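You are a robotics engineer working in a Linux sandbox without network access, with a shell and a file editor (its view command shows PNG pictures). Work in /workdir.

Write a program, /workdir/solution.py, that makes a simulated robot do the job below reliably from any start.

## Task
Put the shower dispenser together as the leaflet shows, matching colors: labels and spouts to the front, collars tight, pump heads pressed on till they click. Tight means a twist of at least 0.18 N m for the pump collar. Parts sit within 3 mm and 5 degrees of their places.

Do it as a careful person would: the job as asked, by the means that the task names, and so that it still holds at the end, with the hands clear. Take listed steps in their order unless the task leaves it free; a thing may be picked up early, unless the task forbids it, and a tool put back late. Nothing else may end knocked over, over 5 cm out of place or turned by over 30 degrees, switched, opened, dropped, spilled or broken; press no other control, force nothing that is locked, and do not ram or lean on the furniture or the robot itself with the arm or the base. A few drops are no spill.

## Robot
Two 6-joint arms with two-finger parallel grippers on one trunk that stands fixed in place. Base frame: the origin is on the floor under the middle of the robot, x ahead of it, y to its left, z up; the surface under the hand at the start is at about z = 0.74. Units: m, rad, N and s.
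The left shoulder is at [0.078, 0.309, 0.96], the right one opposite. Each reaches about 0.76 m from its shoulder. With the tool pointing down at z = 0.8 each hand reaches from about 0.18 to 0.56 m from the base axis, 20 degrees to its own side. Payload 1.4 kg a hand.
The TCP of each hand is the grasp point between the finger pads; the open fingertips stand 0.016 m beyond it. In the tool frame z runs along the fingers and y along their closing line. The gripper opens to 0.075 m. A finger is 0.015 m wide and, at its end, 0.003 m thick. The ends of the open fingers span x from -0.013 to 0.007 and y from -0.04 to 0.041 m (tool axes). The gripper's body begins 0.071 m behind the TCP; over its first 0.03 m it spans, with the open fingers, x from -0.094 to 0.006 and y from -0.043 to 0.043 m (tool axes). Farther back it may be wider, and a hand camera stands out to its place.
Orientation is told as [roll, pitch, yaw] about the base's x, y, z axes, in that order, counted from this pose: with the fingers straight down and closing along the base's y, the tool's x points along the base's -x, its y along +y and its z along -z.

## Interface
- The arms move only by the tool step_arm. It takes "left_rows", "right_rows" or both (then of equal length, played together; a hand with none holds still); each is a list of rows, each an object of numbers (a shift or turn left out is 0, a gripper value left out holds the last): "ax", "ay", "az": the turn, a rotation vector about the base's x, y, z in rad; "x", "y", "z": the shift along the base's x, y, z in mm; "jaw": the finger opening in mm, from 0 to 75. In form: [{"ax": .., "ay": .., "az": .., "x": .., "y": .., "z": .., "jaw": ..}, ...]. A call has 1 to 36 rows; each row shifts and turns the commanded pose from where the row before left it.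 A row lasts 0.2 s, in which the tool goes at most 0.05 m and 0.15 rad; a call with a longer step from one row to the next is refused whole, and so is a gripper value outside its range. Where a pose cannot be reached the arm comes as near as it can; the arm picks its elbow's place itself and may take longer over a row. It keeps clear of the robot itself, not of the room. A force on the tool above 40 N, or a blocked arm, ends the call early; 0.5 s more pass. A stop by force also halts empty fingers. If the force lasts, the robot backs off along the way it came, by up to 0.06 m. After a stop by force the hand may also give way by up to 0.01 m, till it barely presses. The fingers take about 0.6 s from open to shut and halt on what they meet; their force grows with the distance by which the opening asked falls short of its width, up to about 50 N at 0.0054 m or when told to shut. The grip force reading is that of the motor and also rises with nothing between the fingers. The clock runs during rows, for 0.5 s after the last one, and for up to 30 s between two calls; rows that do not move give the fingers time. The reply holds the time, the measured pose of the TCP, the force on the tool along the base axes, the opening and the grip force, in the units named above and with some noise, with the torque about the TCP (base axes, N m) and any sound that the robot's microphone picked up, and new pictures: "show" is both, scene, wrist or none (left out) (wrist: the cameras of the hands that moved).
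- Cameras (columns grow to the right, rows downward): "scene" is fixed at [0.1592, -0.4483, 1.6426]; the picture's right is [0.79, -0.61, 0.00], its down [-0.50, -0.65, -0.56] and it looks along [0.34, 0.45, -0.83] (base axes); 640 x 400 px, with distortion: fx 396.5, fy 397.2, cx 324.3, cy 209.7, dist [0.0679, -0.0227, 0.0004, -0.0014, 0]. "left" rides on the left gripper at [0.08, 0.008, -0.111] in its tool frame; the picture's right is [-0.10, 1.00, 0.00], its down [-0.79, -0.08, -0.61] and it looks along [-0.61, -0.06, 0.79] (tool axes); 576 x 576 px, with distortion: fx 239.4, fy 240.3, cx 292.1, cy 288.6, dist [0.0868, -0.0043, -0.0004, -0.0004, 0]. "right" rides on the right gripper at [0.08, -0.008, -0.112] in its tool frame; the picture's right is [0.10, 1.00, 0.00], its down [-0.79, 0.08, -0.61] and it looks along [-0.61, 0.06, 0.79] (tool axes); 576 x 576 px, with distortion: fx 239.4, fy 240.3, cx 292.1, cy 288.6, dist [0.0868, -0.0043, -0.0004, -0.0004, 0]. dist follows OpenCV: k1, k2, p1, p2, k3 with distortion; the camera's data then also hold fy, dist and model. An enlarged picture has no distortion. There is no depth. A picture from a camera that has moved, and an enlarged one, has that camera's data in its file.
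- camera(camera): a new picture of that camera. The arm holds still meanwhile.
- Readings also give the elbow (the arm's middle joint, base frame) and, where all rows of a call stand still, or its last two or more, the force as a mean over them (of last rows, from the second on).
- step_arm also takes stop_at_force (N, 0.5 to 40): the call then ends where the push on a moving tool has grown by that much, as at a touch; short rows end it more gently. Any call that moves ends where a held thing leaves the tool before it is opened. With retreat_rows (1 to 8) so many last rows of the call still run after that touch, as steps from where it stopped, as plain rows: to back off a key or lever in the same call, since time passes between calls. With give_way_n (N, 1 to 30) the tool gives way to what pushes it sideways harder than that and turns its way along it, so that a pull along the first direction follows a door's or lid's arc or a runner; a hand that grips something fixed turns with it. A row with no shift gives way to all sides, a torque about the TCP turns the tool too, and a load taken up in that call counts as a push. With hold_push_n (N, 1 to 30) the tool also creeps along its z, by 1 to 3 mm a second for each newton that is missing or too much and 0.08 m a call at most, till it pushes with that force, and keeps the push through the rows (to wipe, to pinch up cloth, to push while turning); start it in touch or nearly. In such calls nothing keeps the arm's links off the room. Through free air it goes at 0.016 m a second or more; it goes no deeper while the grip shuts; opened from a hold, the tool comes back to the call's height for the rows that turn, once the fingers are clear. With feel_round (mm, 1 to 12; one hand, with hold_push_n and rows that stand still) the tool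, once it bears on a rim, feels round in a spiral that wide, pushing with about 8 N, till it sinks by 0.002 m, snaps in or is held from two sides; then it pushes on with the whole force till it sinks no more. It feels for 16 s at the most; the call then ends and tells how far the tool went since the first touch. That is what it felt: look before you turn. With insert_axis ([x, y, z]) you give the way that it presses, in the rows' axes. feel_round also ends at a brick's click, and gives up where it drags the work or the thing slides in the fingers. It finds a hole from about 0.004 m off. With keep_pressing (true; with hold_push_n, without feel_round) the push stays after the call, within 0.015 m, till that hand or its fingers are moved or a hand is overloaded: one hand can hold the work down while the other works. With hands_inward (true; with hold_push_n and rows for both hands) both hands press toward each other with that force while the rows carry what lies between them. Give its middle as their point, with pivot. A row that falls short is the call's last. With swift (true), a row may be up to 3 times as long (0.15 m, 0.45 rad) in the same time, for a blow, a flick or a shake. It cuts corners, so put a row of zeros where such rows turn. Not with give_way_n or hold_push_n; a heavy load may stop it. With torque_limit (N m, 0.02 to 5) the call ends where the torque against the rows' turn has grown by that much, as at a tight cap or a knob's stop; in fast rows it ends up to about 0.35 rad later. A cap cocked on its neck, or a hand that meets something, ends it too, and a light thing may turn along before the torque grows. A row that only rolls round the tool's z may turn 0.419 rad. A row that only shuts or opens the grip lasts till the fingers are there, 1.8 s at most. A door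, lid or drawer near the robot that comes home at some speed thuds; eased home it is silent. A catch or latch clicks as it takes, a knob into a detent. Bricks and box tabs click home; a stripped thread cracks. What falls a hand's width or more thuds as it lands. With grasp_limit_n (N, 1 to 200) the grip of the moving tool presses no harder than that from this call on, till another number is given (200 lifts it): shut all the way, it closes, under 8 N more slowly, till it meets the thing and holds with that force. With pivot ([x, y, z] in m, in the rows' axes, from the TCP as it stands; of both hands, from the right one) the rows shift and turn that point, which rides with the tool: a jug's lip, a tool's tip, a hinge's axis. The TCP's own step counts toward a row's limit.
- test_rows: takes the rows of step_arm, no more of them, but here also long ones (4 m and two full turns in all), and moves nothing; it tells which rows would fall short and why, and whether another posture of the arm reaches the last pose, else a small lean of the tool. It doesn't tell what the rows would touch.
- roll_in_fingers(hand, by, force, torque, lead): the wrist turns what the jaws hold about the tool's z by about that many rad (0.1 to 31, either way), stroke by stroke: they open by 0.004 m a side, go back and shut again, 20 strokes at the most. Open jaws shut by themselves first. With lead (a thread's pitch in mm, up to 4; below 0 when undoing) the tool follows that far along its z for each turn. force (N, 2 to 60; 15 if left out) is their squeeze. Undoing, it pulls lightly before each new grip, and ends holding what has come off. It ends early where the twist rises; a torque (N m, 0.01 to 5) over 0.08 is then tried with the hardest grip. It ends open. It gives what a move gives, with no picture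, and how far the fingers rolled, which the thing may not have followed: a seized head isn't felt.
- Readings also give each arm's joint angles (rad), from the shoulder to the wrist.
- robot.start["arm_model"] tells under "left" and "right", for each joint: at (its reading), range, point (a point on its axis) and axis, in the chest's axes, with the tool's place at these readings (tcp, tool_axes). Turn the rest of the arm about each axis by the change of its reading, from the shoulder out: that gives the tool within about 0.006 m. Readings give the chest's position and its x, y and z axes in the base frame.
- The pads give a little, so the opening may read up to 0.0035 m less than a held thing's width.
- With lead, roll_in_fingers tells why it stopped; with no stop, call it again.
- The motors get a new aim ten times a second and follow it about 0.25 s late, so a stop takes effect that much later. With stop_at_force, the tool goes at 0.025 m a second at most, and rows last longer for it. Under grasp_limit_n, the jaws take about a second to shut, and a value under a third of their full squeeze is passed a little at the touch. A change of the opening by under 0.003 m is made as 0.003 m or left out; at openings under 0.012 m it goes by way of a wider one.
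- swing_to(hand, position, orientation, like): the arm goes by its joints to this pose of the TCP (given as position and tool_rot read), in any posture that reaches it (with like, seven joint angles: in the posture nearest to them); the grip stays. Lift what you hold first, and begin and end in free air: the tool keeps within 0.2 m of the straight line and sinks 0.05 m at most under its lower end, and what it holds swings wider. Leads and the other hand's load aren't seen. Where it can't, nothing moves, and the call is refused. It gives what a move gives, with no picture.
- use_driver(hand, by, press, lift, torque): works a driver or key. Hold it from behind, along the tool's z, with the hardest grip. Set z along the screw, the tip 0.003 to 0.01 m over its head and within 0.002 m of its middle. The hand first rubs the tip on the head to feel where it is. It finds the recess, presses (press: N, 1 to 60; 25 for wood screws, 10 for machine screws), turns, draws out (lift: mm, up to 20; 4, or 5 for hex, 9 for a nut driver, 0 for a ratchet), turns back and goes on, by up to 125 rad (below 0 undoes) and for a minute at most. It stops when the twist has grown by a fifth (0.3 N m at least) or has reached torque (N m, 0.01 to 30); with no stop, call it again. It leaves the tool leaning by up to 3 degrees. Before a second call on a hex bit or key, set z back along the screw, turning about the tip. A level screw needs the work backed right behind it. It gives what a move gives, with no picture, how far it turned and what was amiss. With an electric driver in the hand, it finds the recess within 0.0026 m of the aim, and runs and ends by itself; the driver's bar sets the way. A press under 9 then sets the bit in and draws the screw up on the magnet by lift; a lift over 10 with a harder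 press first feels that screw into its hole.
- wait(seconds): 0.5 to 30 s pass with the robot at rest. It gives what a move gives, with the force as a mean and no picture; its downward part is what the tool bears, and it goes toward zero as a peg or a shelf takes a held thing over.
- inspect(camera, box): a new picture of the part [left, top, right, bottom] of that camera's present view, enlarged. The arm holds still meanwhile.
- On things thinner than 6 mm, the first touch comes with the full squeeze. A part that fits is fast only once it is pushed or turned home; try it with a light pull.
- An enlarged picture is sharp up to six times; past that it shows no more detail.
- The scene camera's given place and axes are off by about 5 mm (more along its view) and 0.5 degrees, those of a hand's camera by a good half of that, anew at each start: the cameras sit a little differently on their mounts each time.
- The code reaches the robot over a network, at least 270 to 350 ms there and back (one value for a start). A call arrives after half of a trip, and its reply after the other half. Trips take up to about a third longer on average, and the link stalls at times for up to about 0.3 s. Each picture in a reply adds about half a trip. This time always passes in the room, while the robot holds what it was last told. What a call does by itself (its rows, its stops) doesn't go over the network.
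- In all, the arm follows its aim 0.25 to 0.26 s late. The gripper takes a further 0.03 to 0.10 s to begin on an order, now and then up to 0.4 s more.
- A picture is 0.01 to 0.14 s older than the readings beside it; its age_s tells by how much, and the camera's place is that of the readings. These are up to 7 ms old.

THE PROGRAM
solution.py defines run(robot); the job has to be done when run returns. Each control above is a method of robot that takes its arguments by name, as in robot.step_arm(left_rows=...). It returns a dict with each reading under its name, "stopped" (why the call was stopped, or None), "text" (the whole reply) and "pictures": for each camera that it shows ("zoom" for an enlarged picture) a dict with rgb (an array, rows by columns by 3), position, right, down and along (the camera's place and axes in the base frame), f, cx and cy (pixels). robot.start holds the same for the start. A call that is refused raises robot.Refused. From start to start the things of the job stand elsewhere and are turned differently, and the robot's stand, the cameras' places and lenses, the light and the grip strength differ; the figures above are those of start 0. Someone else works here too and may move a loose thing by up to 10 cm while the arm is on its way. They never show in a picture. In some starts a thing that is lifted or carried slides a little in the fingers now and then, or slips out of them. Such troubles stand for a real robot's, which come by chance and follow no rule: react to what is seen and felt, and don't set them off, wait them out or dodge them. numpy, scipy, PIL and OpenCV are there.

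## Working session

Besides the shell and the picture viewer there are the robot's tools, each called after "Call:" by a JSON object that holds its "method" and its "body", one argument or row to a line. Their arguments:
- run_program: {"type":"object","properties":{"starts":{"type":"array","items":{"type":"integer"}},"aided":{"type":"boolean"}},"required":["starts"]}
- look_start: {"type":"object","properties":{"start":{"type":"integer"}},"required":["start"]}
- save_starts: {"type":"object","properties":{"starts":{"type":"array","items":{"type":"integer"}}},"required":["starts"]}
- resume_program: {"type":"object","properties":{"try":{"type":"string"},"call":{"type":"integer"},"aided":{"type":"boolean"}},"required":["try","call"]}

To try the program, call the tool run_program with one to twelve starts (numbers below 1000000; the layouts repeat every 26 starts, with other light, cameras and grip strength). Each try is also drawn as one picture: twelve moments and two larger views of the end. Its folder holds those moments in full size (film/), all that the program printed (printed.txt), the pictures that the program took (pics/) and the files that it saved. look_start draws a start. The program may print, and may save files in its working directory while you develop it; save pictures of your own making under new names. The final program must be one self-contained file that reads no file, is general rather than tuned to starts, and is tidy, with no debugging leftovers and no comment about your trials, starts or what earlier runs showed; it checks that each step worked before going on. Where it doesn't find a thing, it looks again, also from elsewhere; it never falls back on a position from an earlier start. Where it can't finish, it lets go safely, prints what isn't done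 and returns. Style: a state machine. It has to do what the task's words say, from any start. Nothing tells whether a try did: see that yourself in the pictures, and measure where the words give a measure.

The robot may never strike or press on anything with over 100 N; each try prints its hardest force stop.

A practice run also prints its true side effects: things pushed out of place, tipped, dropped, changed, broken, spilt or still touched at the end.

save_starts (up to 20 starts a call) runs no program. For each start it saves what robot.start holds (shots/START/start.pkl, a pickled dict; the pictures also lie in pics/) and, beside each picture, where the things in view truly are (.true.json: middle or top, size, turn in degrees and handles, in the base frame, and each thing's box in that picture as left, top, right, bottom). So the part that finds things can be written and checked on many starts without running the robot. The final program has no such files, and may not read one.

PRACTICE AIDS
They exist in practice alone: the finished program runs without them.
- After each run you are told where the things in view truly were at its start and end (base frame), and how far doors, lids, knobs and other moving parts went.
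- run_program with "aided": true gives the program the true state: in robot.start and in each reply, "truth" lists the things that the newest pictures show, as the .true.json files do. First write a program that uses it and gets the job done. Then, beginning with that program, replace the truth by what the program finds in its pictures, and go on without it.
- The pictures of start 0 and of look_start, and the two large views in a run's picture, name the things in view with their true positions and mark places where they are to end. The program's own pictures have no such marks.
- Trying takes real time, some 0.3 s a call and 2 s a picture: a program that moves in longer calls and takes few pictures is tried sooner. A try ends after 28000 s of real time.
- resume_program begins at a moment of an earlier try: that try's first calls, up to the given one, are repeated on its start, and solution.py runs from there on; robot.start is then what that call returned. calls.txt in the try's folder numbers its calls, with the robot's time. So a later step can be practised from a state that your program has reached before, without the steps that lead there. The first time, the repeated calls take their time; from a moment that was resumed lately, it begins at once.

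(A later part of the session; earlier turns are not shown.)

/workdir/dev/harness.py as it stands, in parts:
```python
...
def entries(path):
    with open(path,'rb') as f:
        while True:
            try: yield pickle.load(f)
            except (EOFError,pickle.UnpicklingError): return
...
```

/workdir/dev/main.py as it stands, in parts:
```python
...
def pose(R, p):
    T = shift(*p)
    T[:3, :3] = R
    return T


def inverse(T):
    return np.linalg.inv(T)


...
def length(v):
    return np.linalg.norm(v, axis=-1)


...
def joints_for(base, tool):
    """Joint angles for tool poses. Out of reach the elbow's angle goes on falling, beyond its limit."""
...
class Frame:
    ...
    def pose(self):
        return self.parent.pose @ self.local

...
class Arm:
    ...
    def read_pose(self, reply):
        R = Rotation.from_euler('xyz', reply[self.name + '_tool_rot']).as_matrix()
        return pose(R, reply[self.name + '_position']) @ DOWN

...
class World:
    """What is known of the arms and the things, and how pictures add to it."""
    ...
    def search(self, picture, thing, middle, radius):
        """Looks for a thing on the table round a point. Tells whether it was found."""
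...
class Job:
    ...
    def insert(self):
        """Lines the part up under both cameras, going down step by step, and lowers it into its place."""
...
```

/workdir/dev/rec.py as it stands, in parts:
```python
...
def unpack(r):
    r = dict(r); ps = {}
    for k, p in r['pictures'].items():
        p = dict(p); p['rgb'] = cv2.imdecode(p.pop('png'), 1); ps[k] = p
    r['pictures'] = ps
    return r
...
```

View /workdir/start0/pics/000_scene.png

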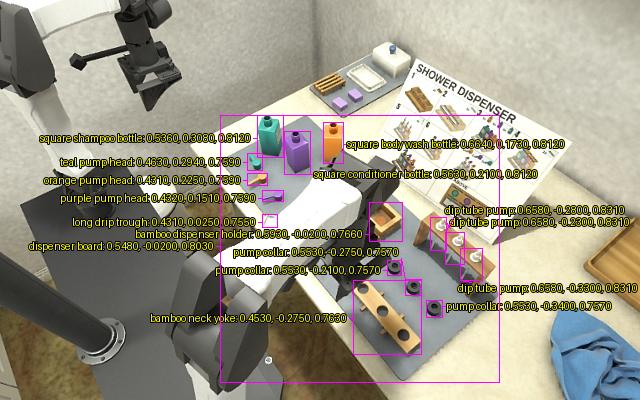

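```bash
cd /workdir && ls runs/ | tail -20 && ls runs/013_start30 | head -30 && cat dev/rec.py && grep -n "== \|^[0-9]* [0-9]* [SHPC]" runs/013_start30/log.txt | cut -c1-260 | head -120
```

```text
009_start33
009_start59
009_start7
009_start85
011_start26
011_start27
011_start28
011_start29
011_start30
011_start31
011_start32
011_start34
011_start35
011_start36
011_start37
011_start38
012_start36
013_start30
013_start33
013_start36
calls.txt
ck.pkl
film
film.png
log.txt
ov.pkl
pics
printed.txt
rec.pkl
solution.py
"""Development only: records every call and reply."""
import time, pickle, cv2, numpy as np
def pack(r):
    r = dict(r)
    ps = {}
    for k, p in (r.get('pictures') or {}).items():
        p = dict(p); p['png'] = cv2.imencode('.png', p.pop('rgb'), [cv2.IMWRITE_PNG_COMPRESSION, 1])[1]; ps[k] = p
    r['pictures'] = ps
    return r
def unpack(r):
    r = dict(r); ps = {}
    for k, p in r['pictures'].items():
        p = dict(p); p['rgb'] = cv2.imdecode(p.pop('png'), 1); ps[k] = p
    r['pictures'] = ps
    return r
class Rec:
    def __init__(self, robot, path='rec.pkl'):
        self._r = robot; self.Refused = robot.Refused; self.start = robot.start
        self._f = open(path, 'wb'); self.n = 0; self.tag = None; self.last = robot.start
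        self._put('start', {}, robot.start)
    def _put(self, name, kw, r):
        pickle.dump((self.n, name, kw, pack(r), self.tag), self._f); self._f.flush()
    def __getattr__(self, name):
        def call(**kw):
            self.n += 1
            t = time.time(); r = getattr(self._r, name)(**kw); r['real'] = time.time() - t; r['cpu'] = time.process_time()
            self._put(name, kw, r); self.last = r
            return r
        return call
def load(path):
    out = []
    with open(path, 'rb') as f:
        while True:
            try: out.append(pickle.load(f))
            except EOFError: return out
1:0 0 == survey   cpu 0
23:12 0 == choose   cpu 6
24:12 0 == approach purple bottle left lean 21 head -8  cpu 6
27:15 0 == grasp purple bottle left lean 37 head -19  cpu 6
31:21 30 == carry purple bottle left lean 35 head -18  cpu 6
32:22 39 == insert purple bottle left lean 36 head 8  cpu 7
48:27 39 == lower purple bottle left lean 37 head 9  cpu 8
51:29 46 == release purple bottle left lean 37 head 9  cpu 8
53:31 49 == verify purple bottle left lean 37 head 9  cpu 8
58:33 49 == choose purple bottle left lean 37 head 9  cpu 8
59:33 49 == approach pump 2 right lean 53 head 50  cpu 8
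62:36 49 == grasp pump 2 right lean 54 head -0  cpu 9
66:42 61 == carry pump 2 right lean 53 head -0  cpu 9
67:43 69 == insert pump 2 right lean 50 head 38  cpu 9
102:59 78 == lower pump 2 right lean 51 head 40  cpu 11
105:61 87 == release pump 2 right lean 51 head 40  cpu 11
107:63 90 == verify pump 2 right lean 50 head 39  cpu 11
112:65 90 == choose pump 2 right lean 50 head 39  cpu 11
113:65 90 == approach collar 2 right lean 50 head 39  cpu 11
115:67 90 == grasp collar 2 right lean 48 head 11  cpu 11
119:74 100 == carry collar 2 right lean 48 head 12  cpu 12
120:75 107 == insert collar 2 right lean 48 head 27  cpu 12
168:95 126 == lower collar 2 right lean 48 head 28  cpu 14
170:96 128 C head 28.4 z 900.3 lead [-0.36  0.8  -0.37 -0.19 -0.23  0.38] F [-5.3, -4.2, -0.3] T [0.08, -0.01, 0.03] w 31.0 g 43 ([0.567, 0.08, 0.889], -73.0, 1) None []
172:97 129 C head 28.3 z 898.3 lead [-0.43  1.13 -0.13 -0.13 -0.28  0.81] F [0.9, 1.4, 2.7] T [-0.06, 0.13, -0.06] w 31.0 g 43 ([0.568, 0.081, 0.887], -73.0, 0) None []
174:98 130 C head 28.3 z 897.7 lead [-0.03  1.53  0.71 -0.61 -0.67  0.92] F [0.4, 0.9, 5.1] T [-0.07, 0.2, -0.03] w 31.0 g 42 ([0.57, 0.081, 0.888], -73.0, 1) None []
182:100 130 == release collar 2 right lean 49 head 28  cpu 14
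184:102 134 == verify collar 2 right lean 48 head 29  cpu 14
199:111 149 S0 shut head 37.1 z 889.1 lead [-0.17  1.1  -0.73  0.18  0.61 -0.29] F [1.1, -0.5, 2.0] T [0.01, 0.07, 0.0] w 31.4 g 15 ([0.568, 0.081, 0.888], -73.0, 0) None []
200:112 152 S0 40 head -3.3 z 888.2 lead [ 0.57  0.59  1.59  2.92 -1.4  -1.  ] F [4.1, -3.0, 3.0] T [0.02, -0.02, 0.1] w 31.4 g 14 ([0.568, 0.08, 0.887], -113.0, 0) None []
201:113 154 S0 80 head -44.1 z 888.0 lead [ 0.59  1.81  0.51  4.93  0.91 -0.79] F [-3.2, 0.4, 2.2] T [-0.06, -0.07, 0.13] w 31.4 g 15 ([0.567, 0.081, 0.887], -154.0, 1) None []
202:114 157 S0 120 head -83.7 z 886.7 lead [ 0.69  1.92  0.01  2.82  1.87 -0.72] F [-4.3, -0.8, 1.5] T [-0.02, -0.06, 0.09] w 31.4 g 14 ([0.567, 0.082, 0.887], 166.0, 1) None []
206:119 167 S1 shut head 36.7 z 890.3 lead [-0.32  1.02 -1.15  0.71  0.58  0.54] F [-2.3, 2.3, -0.1] T [-0.01, -0.01, 0.01] w 31.4 g 14 ([0.566, 0.082, 0.887], 167.0, 1) None []
207:120 170 S1 40 head -3.6 z 889.5 lead [ 0.55  0.9   1.15  3.09 -1.48 -0.49] F [-0.5, -0.8, 3.5] T [0.11, -0.02, 0.08] w 31.4 g 13 ([0.568, 0.082, 0.886], 127.0, 1) None []
208:121 172 S1 80 head -43.4 z 889.2 lead [ 0.69  2.31  0.22  5.09 -0.15 -0.82] F [-4.4, -0.2, 3.6] T [-0.01, -0.12, 0.05] w 31.4 g 14 ([0.568, 0.081, 0.886], 87.0, 0) None []
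209:122 175 S1 120 head -83.6 z 885.3 lead [ 0.83  1.69  0.41  2.18  1.28 -0.58] F [-4.3, -1.0, 1.8] T [-0.06, -0.11, 0.05] w 31.4 g 13 ([0.568, 0.082, 0.886], 47.0, 1) None []
213:127 186 S2 shut head 36.8 z 893.3 lead [-0.32  0.93 -0.34  0.2   0.6   0.35] F [1.8, -2.0, 3.0] T [0.01, 0.13, 0.02] w 31.4 g 14 ([0.567, 0.081, 0.885], 47.0, 0) None []
214:128 188 S2 40 head -3.5 z 892.7 lead [ 0.55  1.09  1.51  2.66 -1.41 -0.7 ] F [-1.6, -0.8, 5.3] T [-0.06, 0.0, 0.06] w 31.4 g 14 ([0.568, 0.081, 0.885], 7.0, 0) None []
215:129 191 S2 80 head -43.5 z 892.5 lead [ 0.52  2.93 -0.08  5.43  0.32 -1.  ] F [-2.7, -0.9, 4.1] T [-0.11, -0.04, 0.05] w 31.4 g 14 ([0.568, 0.081, 0.885], -34.0, 0) None []
216:130 193 S2 120 head -83.4 z 891.4 lead [ 0.57  2.25  0.28  2.59  1.85 -1.12] F [-2.6, -0.9, 3.3] T [-0.02, -0.04, 0.08] w 31.4 g 14 ([0.567, 0.081, 0.884], -73.0, 0) None []
220:135 204 S3 shut head 37.2 z 892.9 lead [-0.25  1.01 -0.56 -0.04  0.64 -0.3 ] F [-2.4, 1.8, 0.2] T [-0.04, 0.02, -0.02] w 31.4 g 13 ([0.566, 0.082, 0.885], -73.0, 1) None []
221:136 207 S3 40 head -3.4 z 892.5 lead [ 0.62  1.14  1.42  2.54 -1.71 -0.55] F [2.6, -3.4, 4.9] T [0.02, 0.06, 0.13] w 31.4 g 14 ([0.568, 0.081, 0.884], -113.0, 0) None []
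222:137 209 S3 80 head -43.4 z 891.5 lead [ 0.63  2.91 -0.08  5.28  0.03 -0.83] F [-3.5, 0.1, 4.3] T [-0.01, -0.15, 0.09] w 31.4 g 13 ([0.568, 0.081, 0.884], -153.0, 0) None []
223:138 212 S3 120 head -83.6 z 887.2 lead [ 0.67  1.89  0.38  1.96  1.35 -0.47] F [-8.5, 0.2, 1.4] T [-0.03, -0.12, 0.05] w 31.4 g 14 ([0.568, 0.081, 0.883], 166.0, 0) None []
227:143 222 S4 shut head 36.8 z 894.6 lead [-0.24  1.31 -0.87  0.36  0.49  0.27] F [-2.8, 1.7, -0.9] T [0.0, 0.03, -0.03] w 31.4 g 14 ([0.567, 0.082, 0.884], 167.0, 1) None []
228:144 225 S4 40 head -3.6 z 893.9 lead [ 0.58  1.61  0.71  3.25 -1.44 -0.5 ] F [-2.6, 0.1, 2.8] T [-0.01, -0.09, -0.02] w 31.4 g 14 ([0.568, 0.081, 0.883], 126.0, 0) None []
229:145 227 S4 80 head -43.4 z 893.7 lead [ 0.55  2.66  0.1   4.98  0.21 -0.92] F [-2.9, -0.3, 3.4] T [-0.11, -0.07, 0.12] w 31.4 g 14 ([0.568, 0.081, 0.883], 87.0, 0) None []
230:146 230 S4 120 head -83.5 z 892.2 lead [ 0.57  2.69 -0.37  2.82  1.78 -0.79] F [-2.1, 0.0, 3.6] T [0.03, 0.02, 0.06] w 31.4 g 14 ([0.567, 0.081, 0.882], 47.0, 0) None []
234:151 241 S5 shut head 36.7 z 893.1 lead [-0.25  1.6  -1.7   0.77  0.6   0.42] F [-1.6, 1.8, 0.5] T [0.0, 0.07, 0.0] w 31.4 g 14 ([0.566, 0.082, 0.883], 48.0, 1) None []
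235:152 243 S5 40 head -3.5 z 892.4 lead [ 0.62  1.09  1.57  2.28 -1.61 -0.49] F [3.4, -2.9, 5.5] T [0.12, -0.01, 0.12] w 31.4 g 13 ([0.568, 0.081, 0.882], 7.0, 0) None []
236:153 246 S5 80 head -43.3 z 891.9 lead [ 0.73  3.06 -0.4   5.53 -0.3  -0.83] F [-5.1, 0.5, 4.0] T [0.01, -0.13, 0.09] w 31.4 g 13 ([0.568, 0.081, 0.882], -32.0, 0) None []
237:154 248 S5 120 head -83.3 z 888.1 lead [ 0.76  2.62 -0.89  3.06  1.1  -0.73] F [-6.9, -0.8, 2.5] T [0.0, -0.04, 0.11] w 31.4 g 14 ([0.568, 0.081, 0.881], -72.0, 0) None []
241:159 259 S6 shut head 36.7 z 892.6 lead [-0.28  0.93 -0.47 -0.2   0.65  0.28] F [2.1, -1.1, 1.3] T [-0.04, 0.06, -0.04] w 31.4 g 14 ([0.566, 0.082, 0.882], -71.0, 1) None []
242:160 261 S6 40 head -2.1 z 892.5 lead [ 0.6   0.81  1.15  4.4  -2.25 -2.05] F [4.4, -3.0, 2.4] T [0.01, 0.0, 0.28] w 31.4 g 13 ([0.566, 0.081, 0.882], -83.0, 1) None []
246:164 261 == choose collar 2 right lean 53 head 70  cpu 16
248:166 269 H 2.5 head 34.5 z 893.3 lead [ 0.81  3.71  2.18  2.97 -6.33 -1.27] F [4.7, -6.6, 11.0] T [0.28, 0.16, 0.39] w 30.1 g 52 ([0.568, 0.081, 0.881], -84.0, 0) None []
249:167 270 H 5.0 head 31.9 z 893.4 lead [ 0.82  4.09  1.46  4.17 -6.14 -1.27] F [3.5, -6.2, 12.0] T [0.17, 0.08, 0.33] w 30.1 g 51 ([0.568, 0.081, 0.881], -87.0, 0) None []
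250:168 272 H 7.5 head 30.0 z 893.1 lead [ 0.84  3.78  2.02  4.09 -6.31 -1.87] F [2.6, -3.5, 11.2] T [0.23, 0.05, 0.42] w 30.1 g 51 ([0.568, 0.081, 0.881], -88.0, 0) None []
251:169 273 H 10.0 head 27.8 z 892.6 lead [ 0.88  3.81  1.83  4.79 -6.27 -2.15] F [-2.7, -0.8, 9.9] T [0.2, -0.04, 0.43] w 30.1 g 50 ([0.568, 0.081, 0.881], -90.0, 0) None []
252:170 274 H 12.5 head 25.9 z 892.7 lead [ 0.94  3.48  2.56  4.42 -6.43 -2.83] F [0.1, -2.0, 10.5] T [0.12, -0.12, 0.59] w 30.1 g 51 ([0.568, 0.081, 0.881], -92.0, 0) None []
253:171 275 H 15.0 head 23.5 z 893.4 lead [ 0.87  3.84  1.98  5.47 -6.13 -2.89] F [1.4, -3.8, 10.2] T [0.15, 0.02, 0.62] w 30.4 g 51 ([0.568, 0.081, 0.881], -94.0, 0) None []
254:172 276 H 17.5 head 21.2 z 893.3 lead [ 0.84  3.8   2.13  5.69 -5.85 -3.2 ] F [1.9, -4.4, 10.0] T [0.13, -0.02, 0.67] w 30.4 g 51 ([0.568, 0.081, 0.881], -95.0, 0) None []
255:173 277 H 20.0 head 19.1 z 893.2 lead [ 0.84  3.68  2.4   5.79 -5.77 -3.69] F [2.1, -4.3, 11.0] T [0.16, 0.04, 0.76] w 30.4 g 51 ([0.568, 0.081, 0.881], -96.0, 0) None []
256:174 278 H 22.5 head 16.8 z 892.7 lead [ 0.81  3.57  2.55  6.03 -5.58 -3.72] F [-0.9, -3.3, 10.2] T [0.08, -0.04, 0.79] w 30.7 g 50 ([0.568, 0.081, 0.881], -97.0, 0) None []
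257:175 279 H 25.0 head 14.2 z 893.0 lead [ 0.75  3.56  2.58  6.55 -5.25 -3.63] F [2.9, -4.1, 10.2] T [0.05, -0.02, 0.73] w 30.7 g 51 ([0.568, 0.081, 0.881], -97.0, 0) None []
258:176 280 H 27.5 head 11.8 z 892.3 lead [ 0.72  3.5   2.66  6.69 -5.04 -3.71] F [-1.8, -1.6, 10.8] T [-0.08, -0.07, 0.71] w 31.0 g 51 ([0.568, 0.081, 0.881], -98.0, 0) None []
259:177 281 H 30.0 head 9.2 z 892.6 lead [ 0.64  3.53  2.61  7.23 -4.57 -3.65] F [1.8, -3.0, 10.3] T [0.01, -0.02, 0.59] w 31.0 g 51 ([0.568, 0.081, 0.881], -98.0, 0) None []
260:178 282 H 32.5 head 6.7 z 892.3 lead [ 0.79  3.4   2.81  7.35 -4.75 -3.36] F [0.6, -2.7, 10.4] T [0.0, -0.05, 0.61] w 31.0 g 51 ([0.568, 0.081, 0.881], -98.0, 0) None []
261:179 283 H 35.0 head 4.0 z 892.6 lead [ 0.72  3.47  2.7   7.84 -4.26 -3.2 ] F [3.3, -3.6, 10.5] T [-0.01, 0.03, 0.52] w 31.0 g 52 ([0.568, 0.081, 0.881], -98.0, 0) None []
262:180 284 H 37.5 head 0.8 z 892.0 lead [ 0.63  3.58  2.34  8.55 -3.56 -2.51] F [0.8, -1.2, 9.9] T [-0.01, -0.04, 0.44] w 31.0 g 51 ([0.568, 0.081, 0.881], -98.0, 0) None []
263:181 285 H 40.0 head -1.5 z 891.9 lead [ 0.69  3.27  3.18  7.64 -3.58 -2.71] F [2.2, -2.9, 9.6] T [-0.02, -0.09, 0.41] w 30.7 g 51 ([0.568, 0.081, 0.881], -98.0, 0) None []
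264:182 286 H 42.5 head -4.1 z 891.6 lead [ 0.68  3.31  2.9   8.33 -3.33 -2.49] F [1.9, -2.0, 9.3] T [-0.06, -0.06, 0.31] w 30.4 g 51 ([0.568, 0.081, 0.881], -98.0, 0) None []
265:183 288 H 45.0 head -6.6 z 891.6 lead [ 0.73  3.44  2.52  8.98 -3.33 -2.37] F [1.9, -3.5, 9.3] T [0.05, -0.02, 0.36] w 30.1 g 51 ([0.568, 0.081, 0.881], -98.0, 0) None []
266:184 289 H 47.5 head -8.7 z 891.8 lead [ 0.77  3.43  2.65  8.91 -3.39 -2.71] F [4.2, -4.4, 9.7] T [0.13, 0.04, 0.59] w 30.1 g 51 ([0.568, 0.081, 0.881], -99.0, 0) None []
267:185 290 H 50.0 head -10.7 z 891.5 lead [ 0.82  3.49  2.42  9.26 -3.45 -3.25] F [2.7, -3.9, 9.5] T [0.07, 0.01, 0.67] w 30.1 g 51 ([0.568, 0.081, 0.881], -99.0, 0) None []
268:186 291 H 52.5 head -12.5 z 891.2 lead [ 0.88  3.46  2.63  8.84 -3.69 -3.91] F [0.9, -2.6, 10.2] T [0.05, -0.04, 0.78] w 30.4 g 51 ([0.568, 0.082, 0.881], -100.0, 0) None []
269:187 292 H 55.0 head -14.8 z 890.7 lead [ 0.86  3.58  2.48  8.69 -3.63 -4.01] F [-1.2, -2.9, 10.7] T [0.11, -0.08, 0.88] w 30.4 g 51 ([0.567, 0.082, 0.881], -101.0, 0) None []
270:188 293 H 57.5 head -17.0 z 891.2 lead [ 0.86  3.52  2.62  8.84 -3.48 -4.42] F [1.5, -3.8, 10.6] T [0.05, -0.06, 0.85] w 30.4 g 51 ([0.567, 0.082, 0.881], -101.0, 0) None []
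271:189 294 H 60.0 head -20.0 z 890.4 lead [ 0.84  3.56  2.46  8.83 -3.05 -3.9 ] F [-2.0, -2.4, 9.2] T [0.15, -0.15, 0.84] w 30.7 g 51 ([0.567, 0.082, 0.881], -102.0, 0) None []
272:190 296 H 62.5 head -21.7 z 894.6 lead [ 0.3   3.38  3.15  9.36 -1.08 -2.71] F [0.2, 0.6, -1.0] T [-0.09, -0.12, 0.03] w 31.0 g 51 ([0.569, 0.082, 0.883], -101.0, 1) stopped in row 1 (left hand): the arm was blocked; the commanded pose is now the measured 
273:191 297 H 65.0 head -25.3 z 893.6 lead [ 0.09  4.83  2.3  10.06 -1.   -4.17] F [-2.1, -0.1, 1.2] T [-0.01, -0.21, 0.35] w 31.0 g 52 ([0.568, 0.085, 0.882], -105.0, 2) None ['stops so far: 1']
274:192 298 H 67.5 head -27.3 z 893.7 lead [-0.43  4.91  2.13 10.23 -0.72 -4.3 ] F [-4.4, 0.6, 0.9] T [0.06, -0.14, 0.43] w 31.0 g 52 ([0.568, 0.086, 0.882], -107.0, 2) None ['stops so far: 1']
275:193 299 H 70.0 head -29.6 z 893.5 lead [-0.6   4.91  2.29  9.6  -0.29 -4.59] F [-5.2, 1.0, 0.1] T [0.0, -0.22, 0.34] w 31.0 g 51 ([0.567, 0.088, 0.883], -109.0, 2) None ['stops so far: 1']
276:194 300 H 72.5 head -31.6 z 894.2 lead [-0.7   4.68  2.93  9.01 -0.21 -5.05] F [0.8, -0.8, 0.4] T [0.14, -0.12, 0.33] w 31.0 g 51 ([0.568, 0.088, 0.883], -111.0, 3) None ['stops so far: 1']
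284:199 300 == choose collar 2 right lean 53 head 70  cpu 17
285:199 300 == approach purple head left lean 76 head -30  cpu 17
288:203 300 == grasp purple head left lean 35 head 82  cpu 17
```

```bash
cd /workdir && cat > /tmp/sup.py <<'E'
import sys,re,collections,glob,numpy as np
D=collections.defaultdict(list)
for f in glob.glob('runs/'+sys.argv[1]+'*/log.txt'):
    for l in open(f):
        m=re.search(r'see (.*) (\d\.\d\d)/(\d+) d=([\d.]+)',l)
        if m and int(m[3])>=20:
            n=m[1];n=n.split()[0] if n[-1].isdigit() else n
            D[n].append(float(m[2]))
for k,v in sorted(D.items()): print(k,len(v),np.round(np.percentile(v,[0,5,25,50,75,100]),2))
E
python3 /tmp/sup.py 013; tail -5 runs/013_start33/log.txt; tail -5 runs/013_start36/log.txt; tail -12 runs/013_start30/log.txt; cat runs/013_start30/calls.txt | sed -n 160,168p | cut -c1-150
```

```text
collar 30 [0.01 0.18 0.24 0.64 0.71 0.75]
holder 23 [0.07 0.58 0.63 0.69 0.72 0.74]
orange bottle 7 [0.42 0.46 0.59 0.63 0.68 0.77]
orange head 2 [0.5  0.51 0.54 0.58 0.63 0.67]
pump 29 [0.07 0.6  0.64 0.66 0.7  0.78]
purple bottle 68 [0.01 0.37 0.48 0.53 0.59 0.87]
purple head 8 [0.36 0.36 0.42 0.46 0.57 0.64]
rack 1 [0.71 0.71 0.71 0.71 0.71 0.71]
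teal bottle 8 [0.47 0.48 0.55 0.57 0.62 0.66]
trough 20 [0.38 0.41 0.45 0.48 0.56 0.62]
23 0    see purple bottle 0.37/312 d=2.8 0.5deg
26 41   settle 3 calls [-0.31  1.22 -0.49]
29 41    see purple bottle 0.37/272 d=0.3 0.3deg
29 41    see purple bottle 0.37/273 d=0.3 0.3deg
29 41 TROUBLE the purple bottle is not in the hand as it should be
37 53   miss 2.5 h 25.3 [-2.45  0.38]
38 54 == lower trough right lean 0 head 90  cpu 9
39 56   miss 1.3 h 13.0 [-0.99 -0.78]
40 58   miss 3.5 h 6.1 [-3.37  0.99]
40 58 TROUBLE the trough does not go down into its place
199 300    see collar 2 0.01/255 d=0.2 0.0deg
199 300 collar at [ -0.16   0.55 117.96]
199 300 == choose collar 2 right lean 53 head 70  cpu 17
199 300 == approach purple head left lean 76 head -30  cpu 17
203 300    see purple head 0.45/429 d=2.7 0.6deg
203 300    see purple head 0.46/427 d=3.2 1.0deg
203 300 == grasp purple head left lean 35 head 82  cpu 17
205 300    see purple head 0.44/519 d=0.5 0.3deg
207 320   settle 2 calls [-0.82 -0.14  0.07]
210 320    see purple head 0.36/416 d=1.2 0.7deg
210 320    see purple head 0.37/417 d=1.7 1.3deg
210 320 TROUBLE the purple head is not in the hand as it should be
160 261.2 s step_arm
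161 262.4 s step_arm
162 263.5 s step_arm
163 266.1 s step_arm
164 266.5 s inspect
165 268.1 s step_arm
166 269.4 s step_arm
167 270.4 s step_arm
168 271.5 s step_arm
```

```bash
cd /workdir && cat > /tmp/still.py <<'E'
import sys;sys.path.insert(0,'/workdir/dev')
from harness import *
import rec
for run in sys.argv[1:]:
    last={};out=[]
    for n,name,kw,r,tag in entries(f'/workdir/runs/{run}/rec.pkl'):
        if n==0: w=World(rec.unpack(r));A={a.name:a for a in w.arms};continue
        if name=='step_arm':
            for h,a in A.items():
                if h+'_rows' in kw: last[h]=(n,a.read_pose(r),len(kw[h+'_rows']))
        elif name in('camera','inspect') and kw['camera'] in last:
            h=kw['camera'];p=list(r['pictures'].values())[0];u,_,vt=np.linalg.svd(np.c_[p['right'],p['down'],p['along']]);T=pose(u@vt,p['position'])@inverse(A[h].eye)
            if last[h][0]==n-1: out.append('%d:%d:%.1f'%(n,last[h][2],length((T-last[h][1])[:3,3])*1e3))
    print(run,' '.join(out))
E
python3 /tmp/still.py 013_start30 013_start33 013_start36; grep -n "grasp" -A4 runs/013_start3[036]/log.txt | grep -v "==" | cut -c1-110 | head -40
```

```text
013_start30 4:6:0.2 6:3:0.8 8:7:0.7 10:13:0.5 12:7:0.2 15:10:0.5 17:4:0.4 21:4:0.1 23:17:1.5 26:1:0.8 32:3:0.9 36:10:0.6 38:6:0.3 42:8:0.1 44:13:0.2 47:2:0.4 51:1:0.5 55:5:0.2 58:2:0.5 64:4:1.0 67:13:0.3 69:3:0.5 74:4:0.3 76:11:0.4 79:2:2.1 83:2:0.5 86:3:1.3 89:2:1.3 93:2:0.7 99:2:0.2 103:3:0.2 107:16:0.9 198:6:0.4 203:23:0.7 205:4:0.8 210:3:1.4
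013_start33 4:10:0.7 6:5:0.7 8:7:0.6 10:6:0.3 12:6:1.0 14:7:0.5 16:7:1.2 18:8:0.3 21:7:0.7 23:5:0.6 29:4:0.8
013_start36 4:11:0.6 7:6:0.5 9:6:0.5 11:5:0.3 13:9:0.3 15:13:0.4 17:8:0.2 20:13:0.5 22:4:0.5 26:4:0.8 28:5:1.2 31:2:0.5 35:1:0.7
runs/013_start30/log.txt-28-17 0    see purple bottle 0.14/310 d=3.2 0.4deg
runs/013_start30/log.txt-29-18 30   settle 1 calls [0.19 0.4  0.43]
runs/013_start30/log.txt-30-21 30    see purple bottle 0.55/276 d=2.7 1.3deg
--
runs/013_start30/log.txt-63-38 49    see pump 2 0.75/405 d=1.4 0.3deg
runs/013_start30/log.txt-64-39 61   settle 1 calls [-0.49 -1.54 -1.68]
runs/013_start30/log.txt-65-42 61    see pump 2 0.67/405 d=2.2 1.7deg
--
runs/013_start30/log.txt-116-69 90    see collar 2 0.67/298 d=1.3 0.7deg
runs/013_start30/log.txt-117-71 100   settle 2 calls [1.1  1.43 0.93]
runs/013_start30/log.txt-118-74 100    see collar 2 0.72/257 d=1.6 1.2deg
--
runs/013_start30/log.txt-289-205 300    see purple head 0.44/519 d=0.5 0.3deg
runs/013_start30/log.txt-290-207 320   settle 2 calls [-0.82 -0.14  0.07]
runs/013_start30/log.txt-291-210 320    see purple head 0.36/416 d=1.2 0.7deg
runs/013_start30/log.txt-292-210 320    see purple head 0.37/417 d=1.7 1.3deg
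--
runs/013_start33/log.txt-45-23 0    see purple bottle 0.37/312 d=2.8 0.5deg
runs/013_start33/log.txt-46-26 41   settle 3 calls [-0.31  1.22 -0.49]
runs/013_start33/log.txt-47-29 41    see purple bottle 0.37/272 d=0.3 0.3deg
runs/013_start33/log.txt-48-29 41    see purple bottle 0.37/273 d=0.3 0.3deg
--
runs/013_start36/log.txt-43-22 0    see trough 0.58/410 d=1.7 0.2deg
runs/013_start36/log.txt-44-23 39   settle 1 calls [ 0.8  -1.28 -1.03]
runs/013_start36/log.txt-45-26 39    see trough 0.57/355 d=0.9 0.7deg
```

```bash
cd /workdir && cat > /tmp/still2.py <<'E'
import sys;sys.path.insert(0,'/workdir/dev')
from harness import *
import rec
run=sys.argv[1];h=sys.argv[2];prev=None
for n,name,kw,r,tag in entries(f'/workdir/runs/{run}/rec.pkl'):
    if n==0: w=World(rec.unpack(r));a={a.name:a for a in w.arms}[h];continue
    if not int(sys.argv[3])<=n<=int(sys.argv[4]): continue
    if name=='step_arm': T=a.read_pose(r);t='step%s%d'%('*' if h+'_rows' in kw else ' ',len(list(kw.values())[0]))
    elif kw['camera']==h:
        p=list(r['pictures'].values())[0];u,_,vt=np.linalg.svd(np.c_[p['right'],p['down'],p['along']]);T=pose(u@vt,p['position'])@inverse(a.eye);t='pic %.2f'%p['age_s']
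    else: continue
    q=joints_for(a.mount,T)
    if prev is not None: print(n,t,np.degrees(q-prev[0]),(T-prev[1])[:3,3]*1e3)
    prev=q,T
E
python3 /tmp/still2.py 013_start30 right 73 100
```

```text
74 pic 0.02 [-0.03  0.01 -0.11  0.18 -0.01 -0.04] [ 0.15 -0.21  0.06]
75 step*11 [ 21.69  27.45 -84.29  56.84  -4.24  -4.3 ] [ 66.05 257.01 147.24]
76 pic 0.04 [ 0.02  0.08 -0.12  0.13 -0.05 -0.03] [-0.15  0.03 -0.38]
78 step*2 [ 0.07 -0.35  2.96 -2.08 -0.25 -0.05] [ -1.05  -0.73 -11.52]
79 pic 0.03 [ 0.02  0.17 -0.02  0.13 -0.14 -0.06] [-0.23 -0.37 -2.02]
81 step*2 [-0.25 -0.32  1.49 -0.98  0.58  0.52] [ 0.13 -1.83 -4.58]
82 step*2 [ 0.28 -0.41  0.74 -0.99 -0.33 -0.01] [-0.4  2.4  1.8]
83 pic 0.02 [-0.03  0.32 -0.6   0.42  0.06 -0.02] [ 0.36  0.07 -0.37]
85 step*3 [-0.2  -0.81  6.19 -5.76  0.96  0.5 ] [ -0.16   0.13 -19.83]
86 pic 0.02 [-0.1   0.15 -0.2   0.28  0.13  0.08] [ 0.22 -0.84 -0.97]
88 step*2 [-0.23 -0.13  1.93 -2.11 -0.38  0.22] [ 2.58 -2.76 -6.53]
89 pic 0.04 [ 0.    0.14 -0.12  0.23 -0.03 -0.02] [-0.32 -0.31 -1.26]
91 step*2 [ 0.26 -0.03  1.54 -1.6   0.65 -0.18] [-2.98  3.91 -6.34]
92 step*2 [ 0.08  0.11 -0.31  0.78 -0.36 -0.21] [-1.2 -1.  -0.9]
93 pic 0.03 [-0.02  0.03 -0.2   0.18 -0.02  0.04] [ 0.28 -0.21  0.58]
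95 step*2 [-0.36 -0.24  1.29 -1.79  0.6  -0.06] [ 2.52 -0.79 -1.98]
96 step*2 [ 0.32  0.23  0.71 -0.95 -0.4   0.06] [-1.2  2.  -4.9]
97 step*2 [-0.3  -0.04  0.81 -1.25  0.21  0.15] [ 2.6 -1.5 -1.9]
98 step*2 [ 0.12  0.16  0.1  -0.7  -0.21  0.17] [ 1.   1.5 -0.5]
99 pic 0.03 [-0.    0.03 -0.13  0.19  0.01 -0.02] [-0.11 -0.08  0.16]
```

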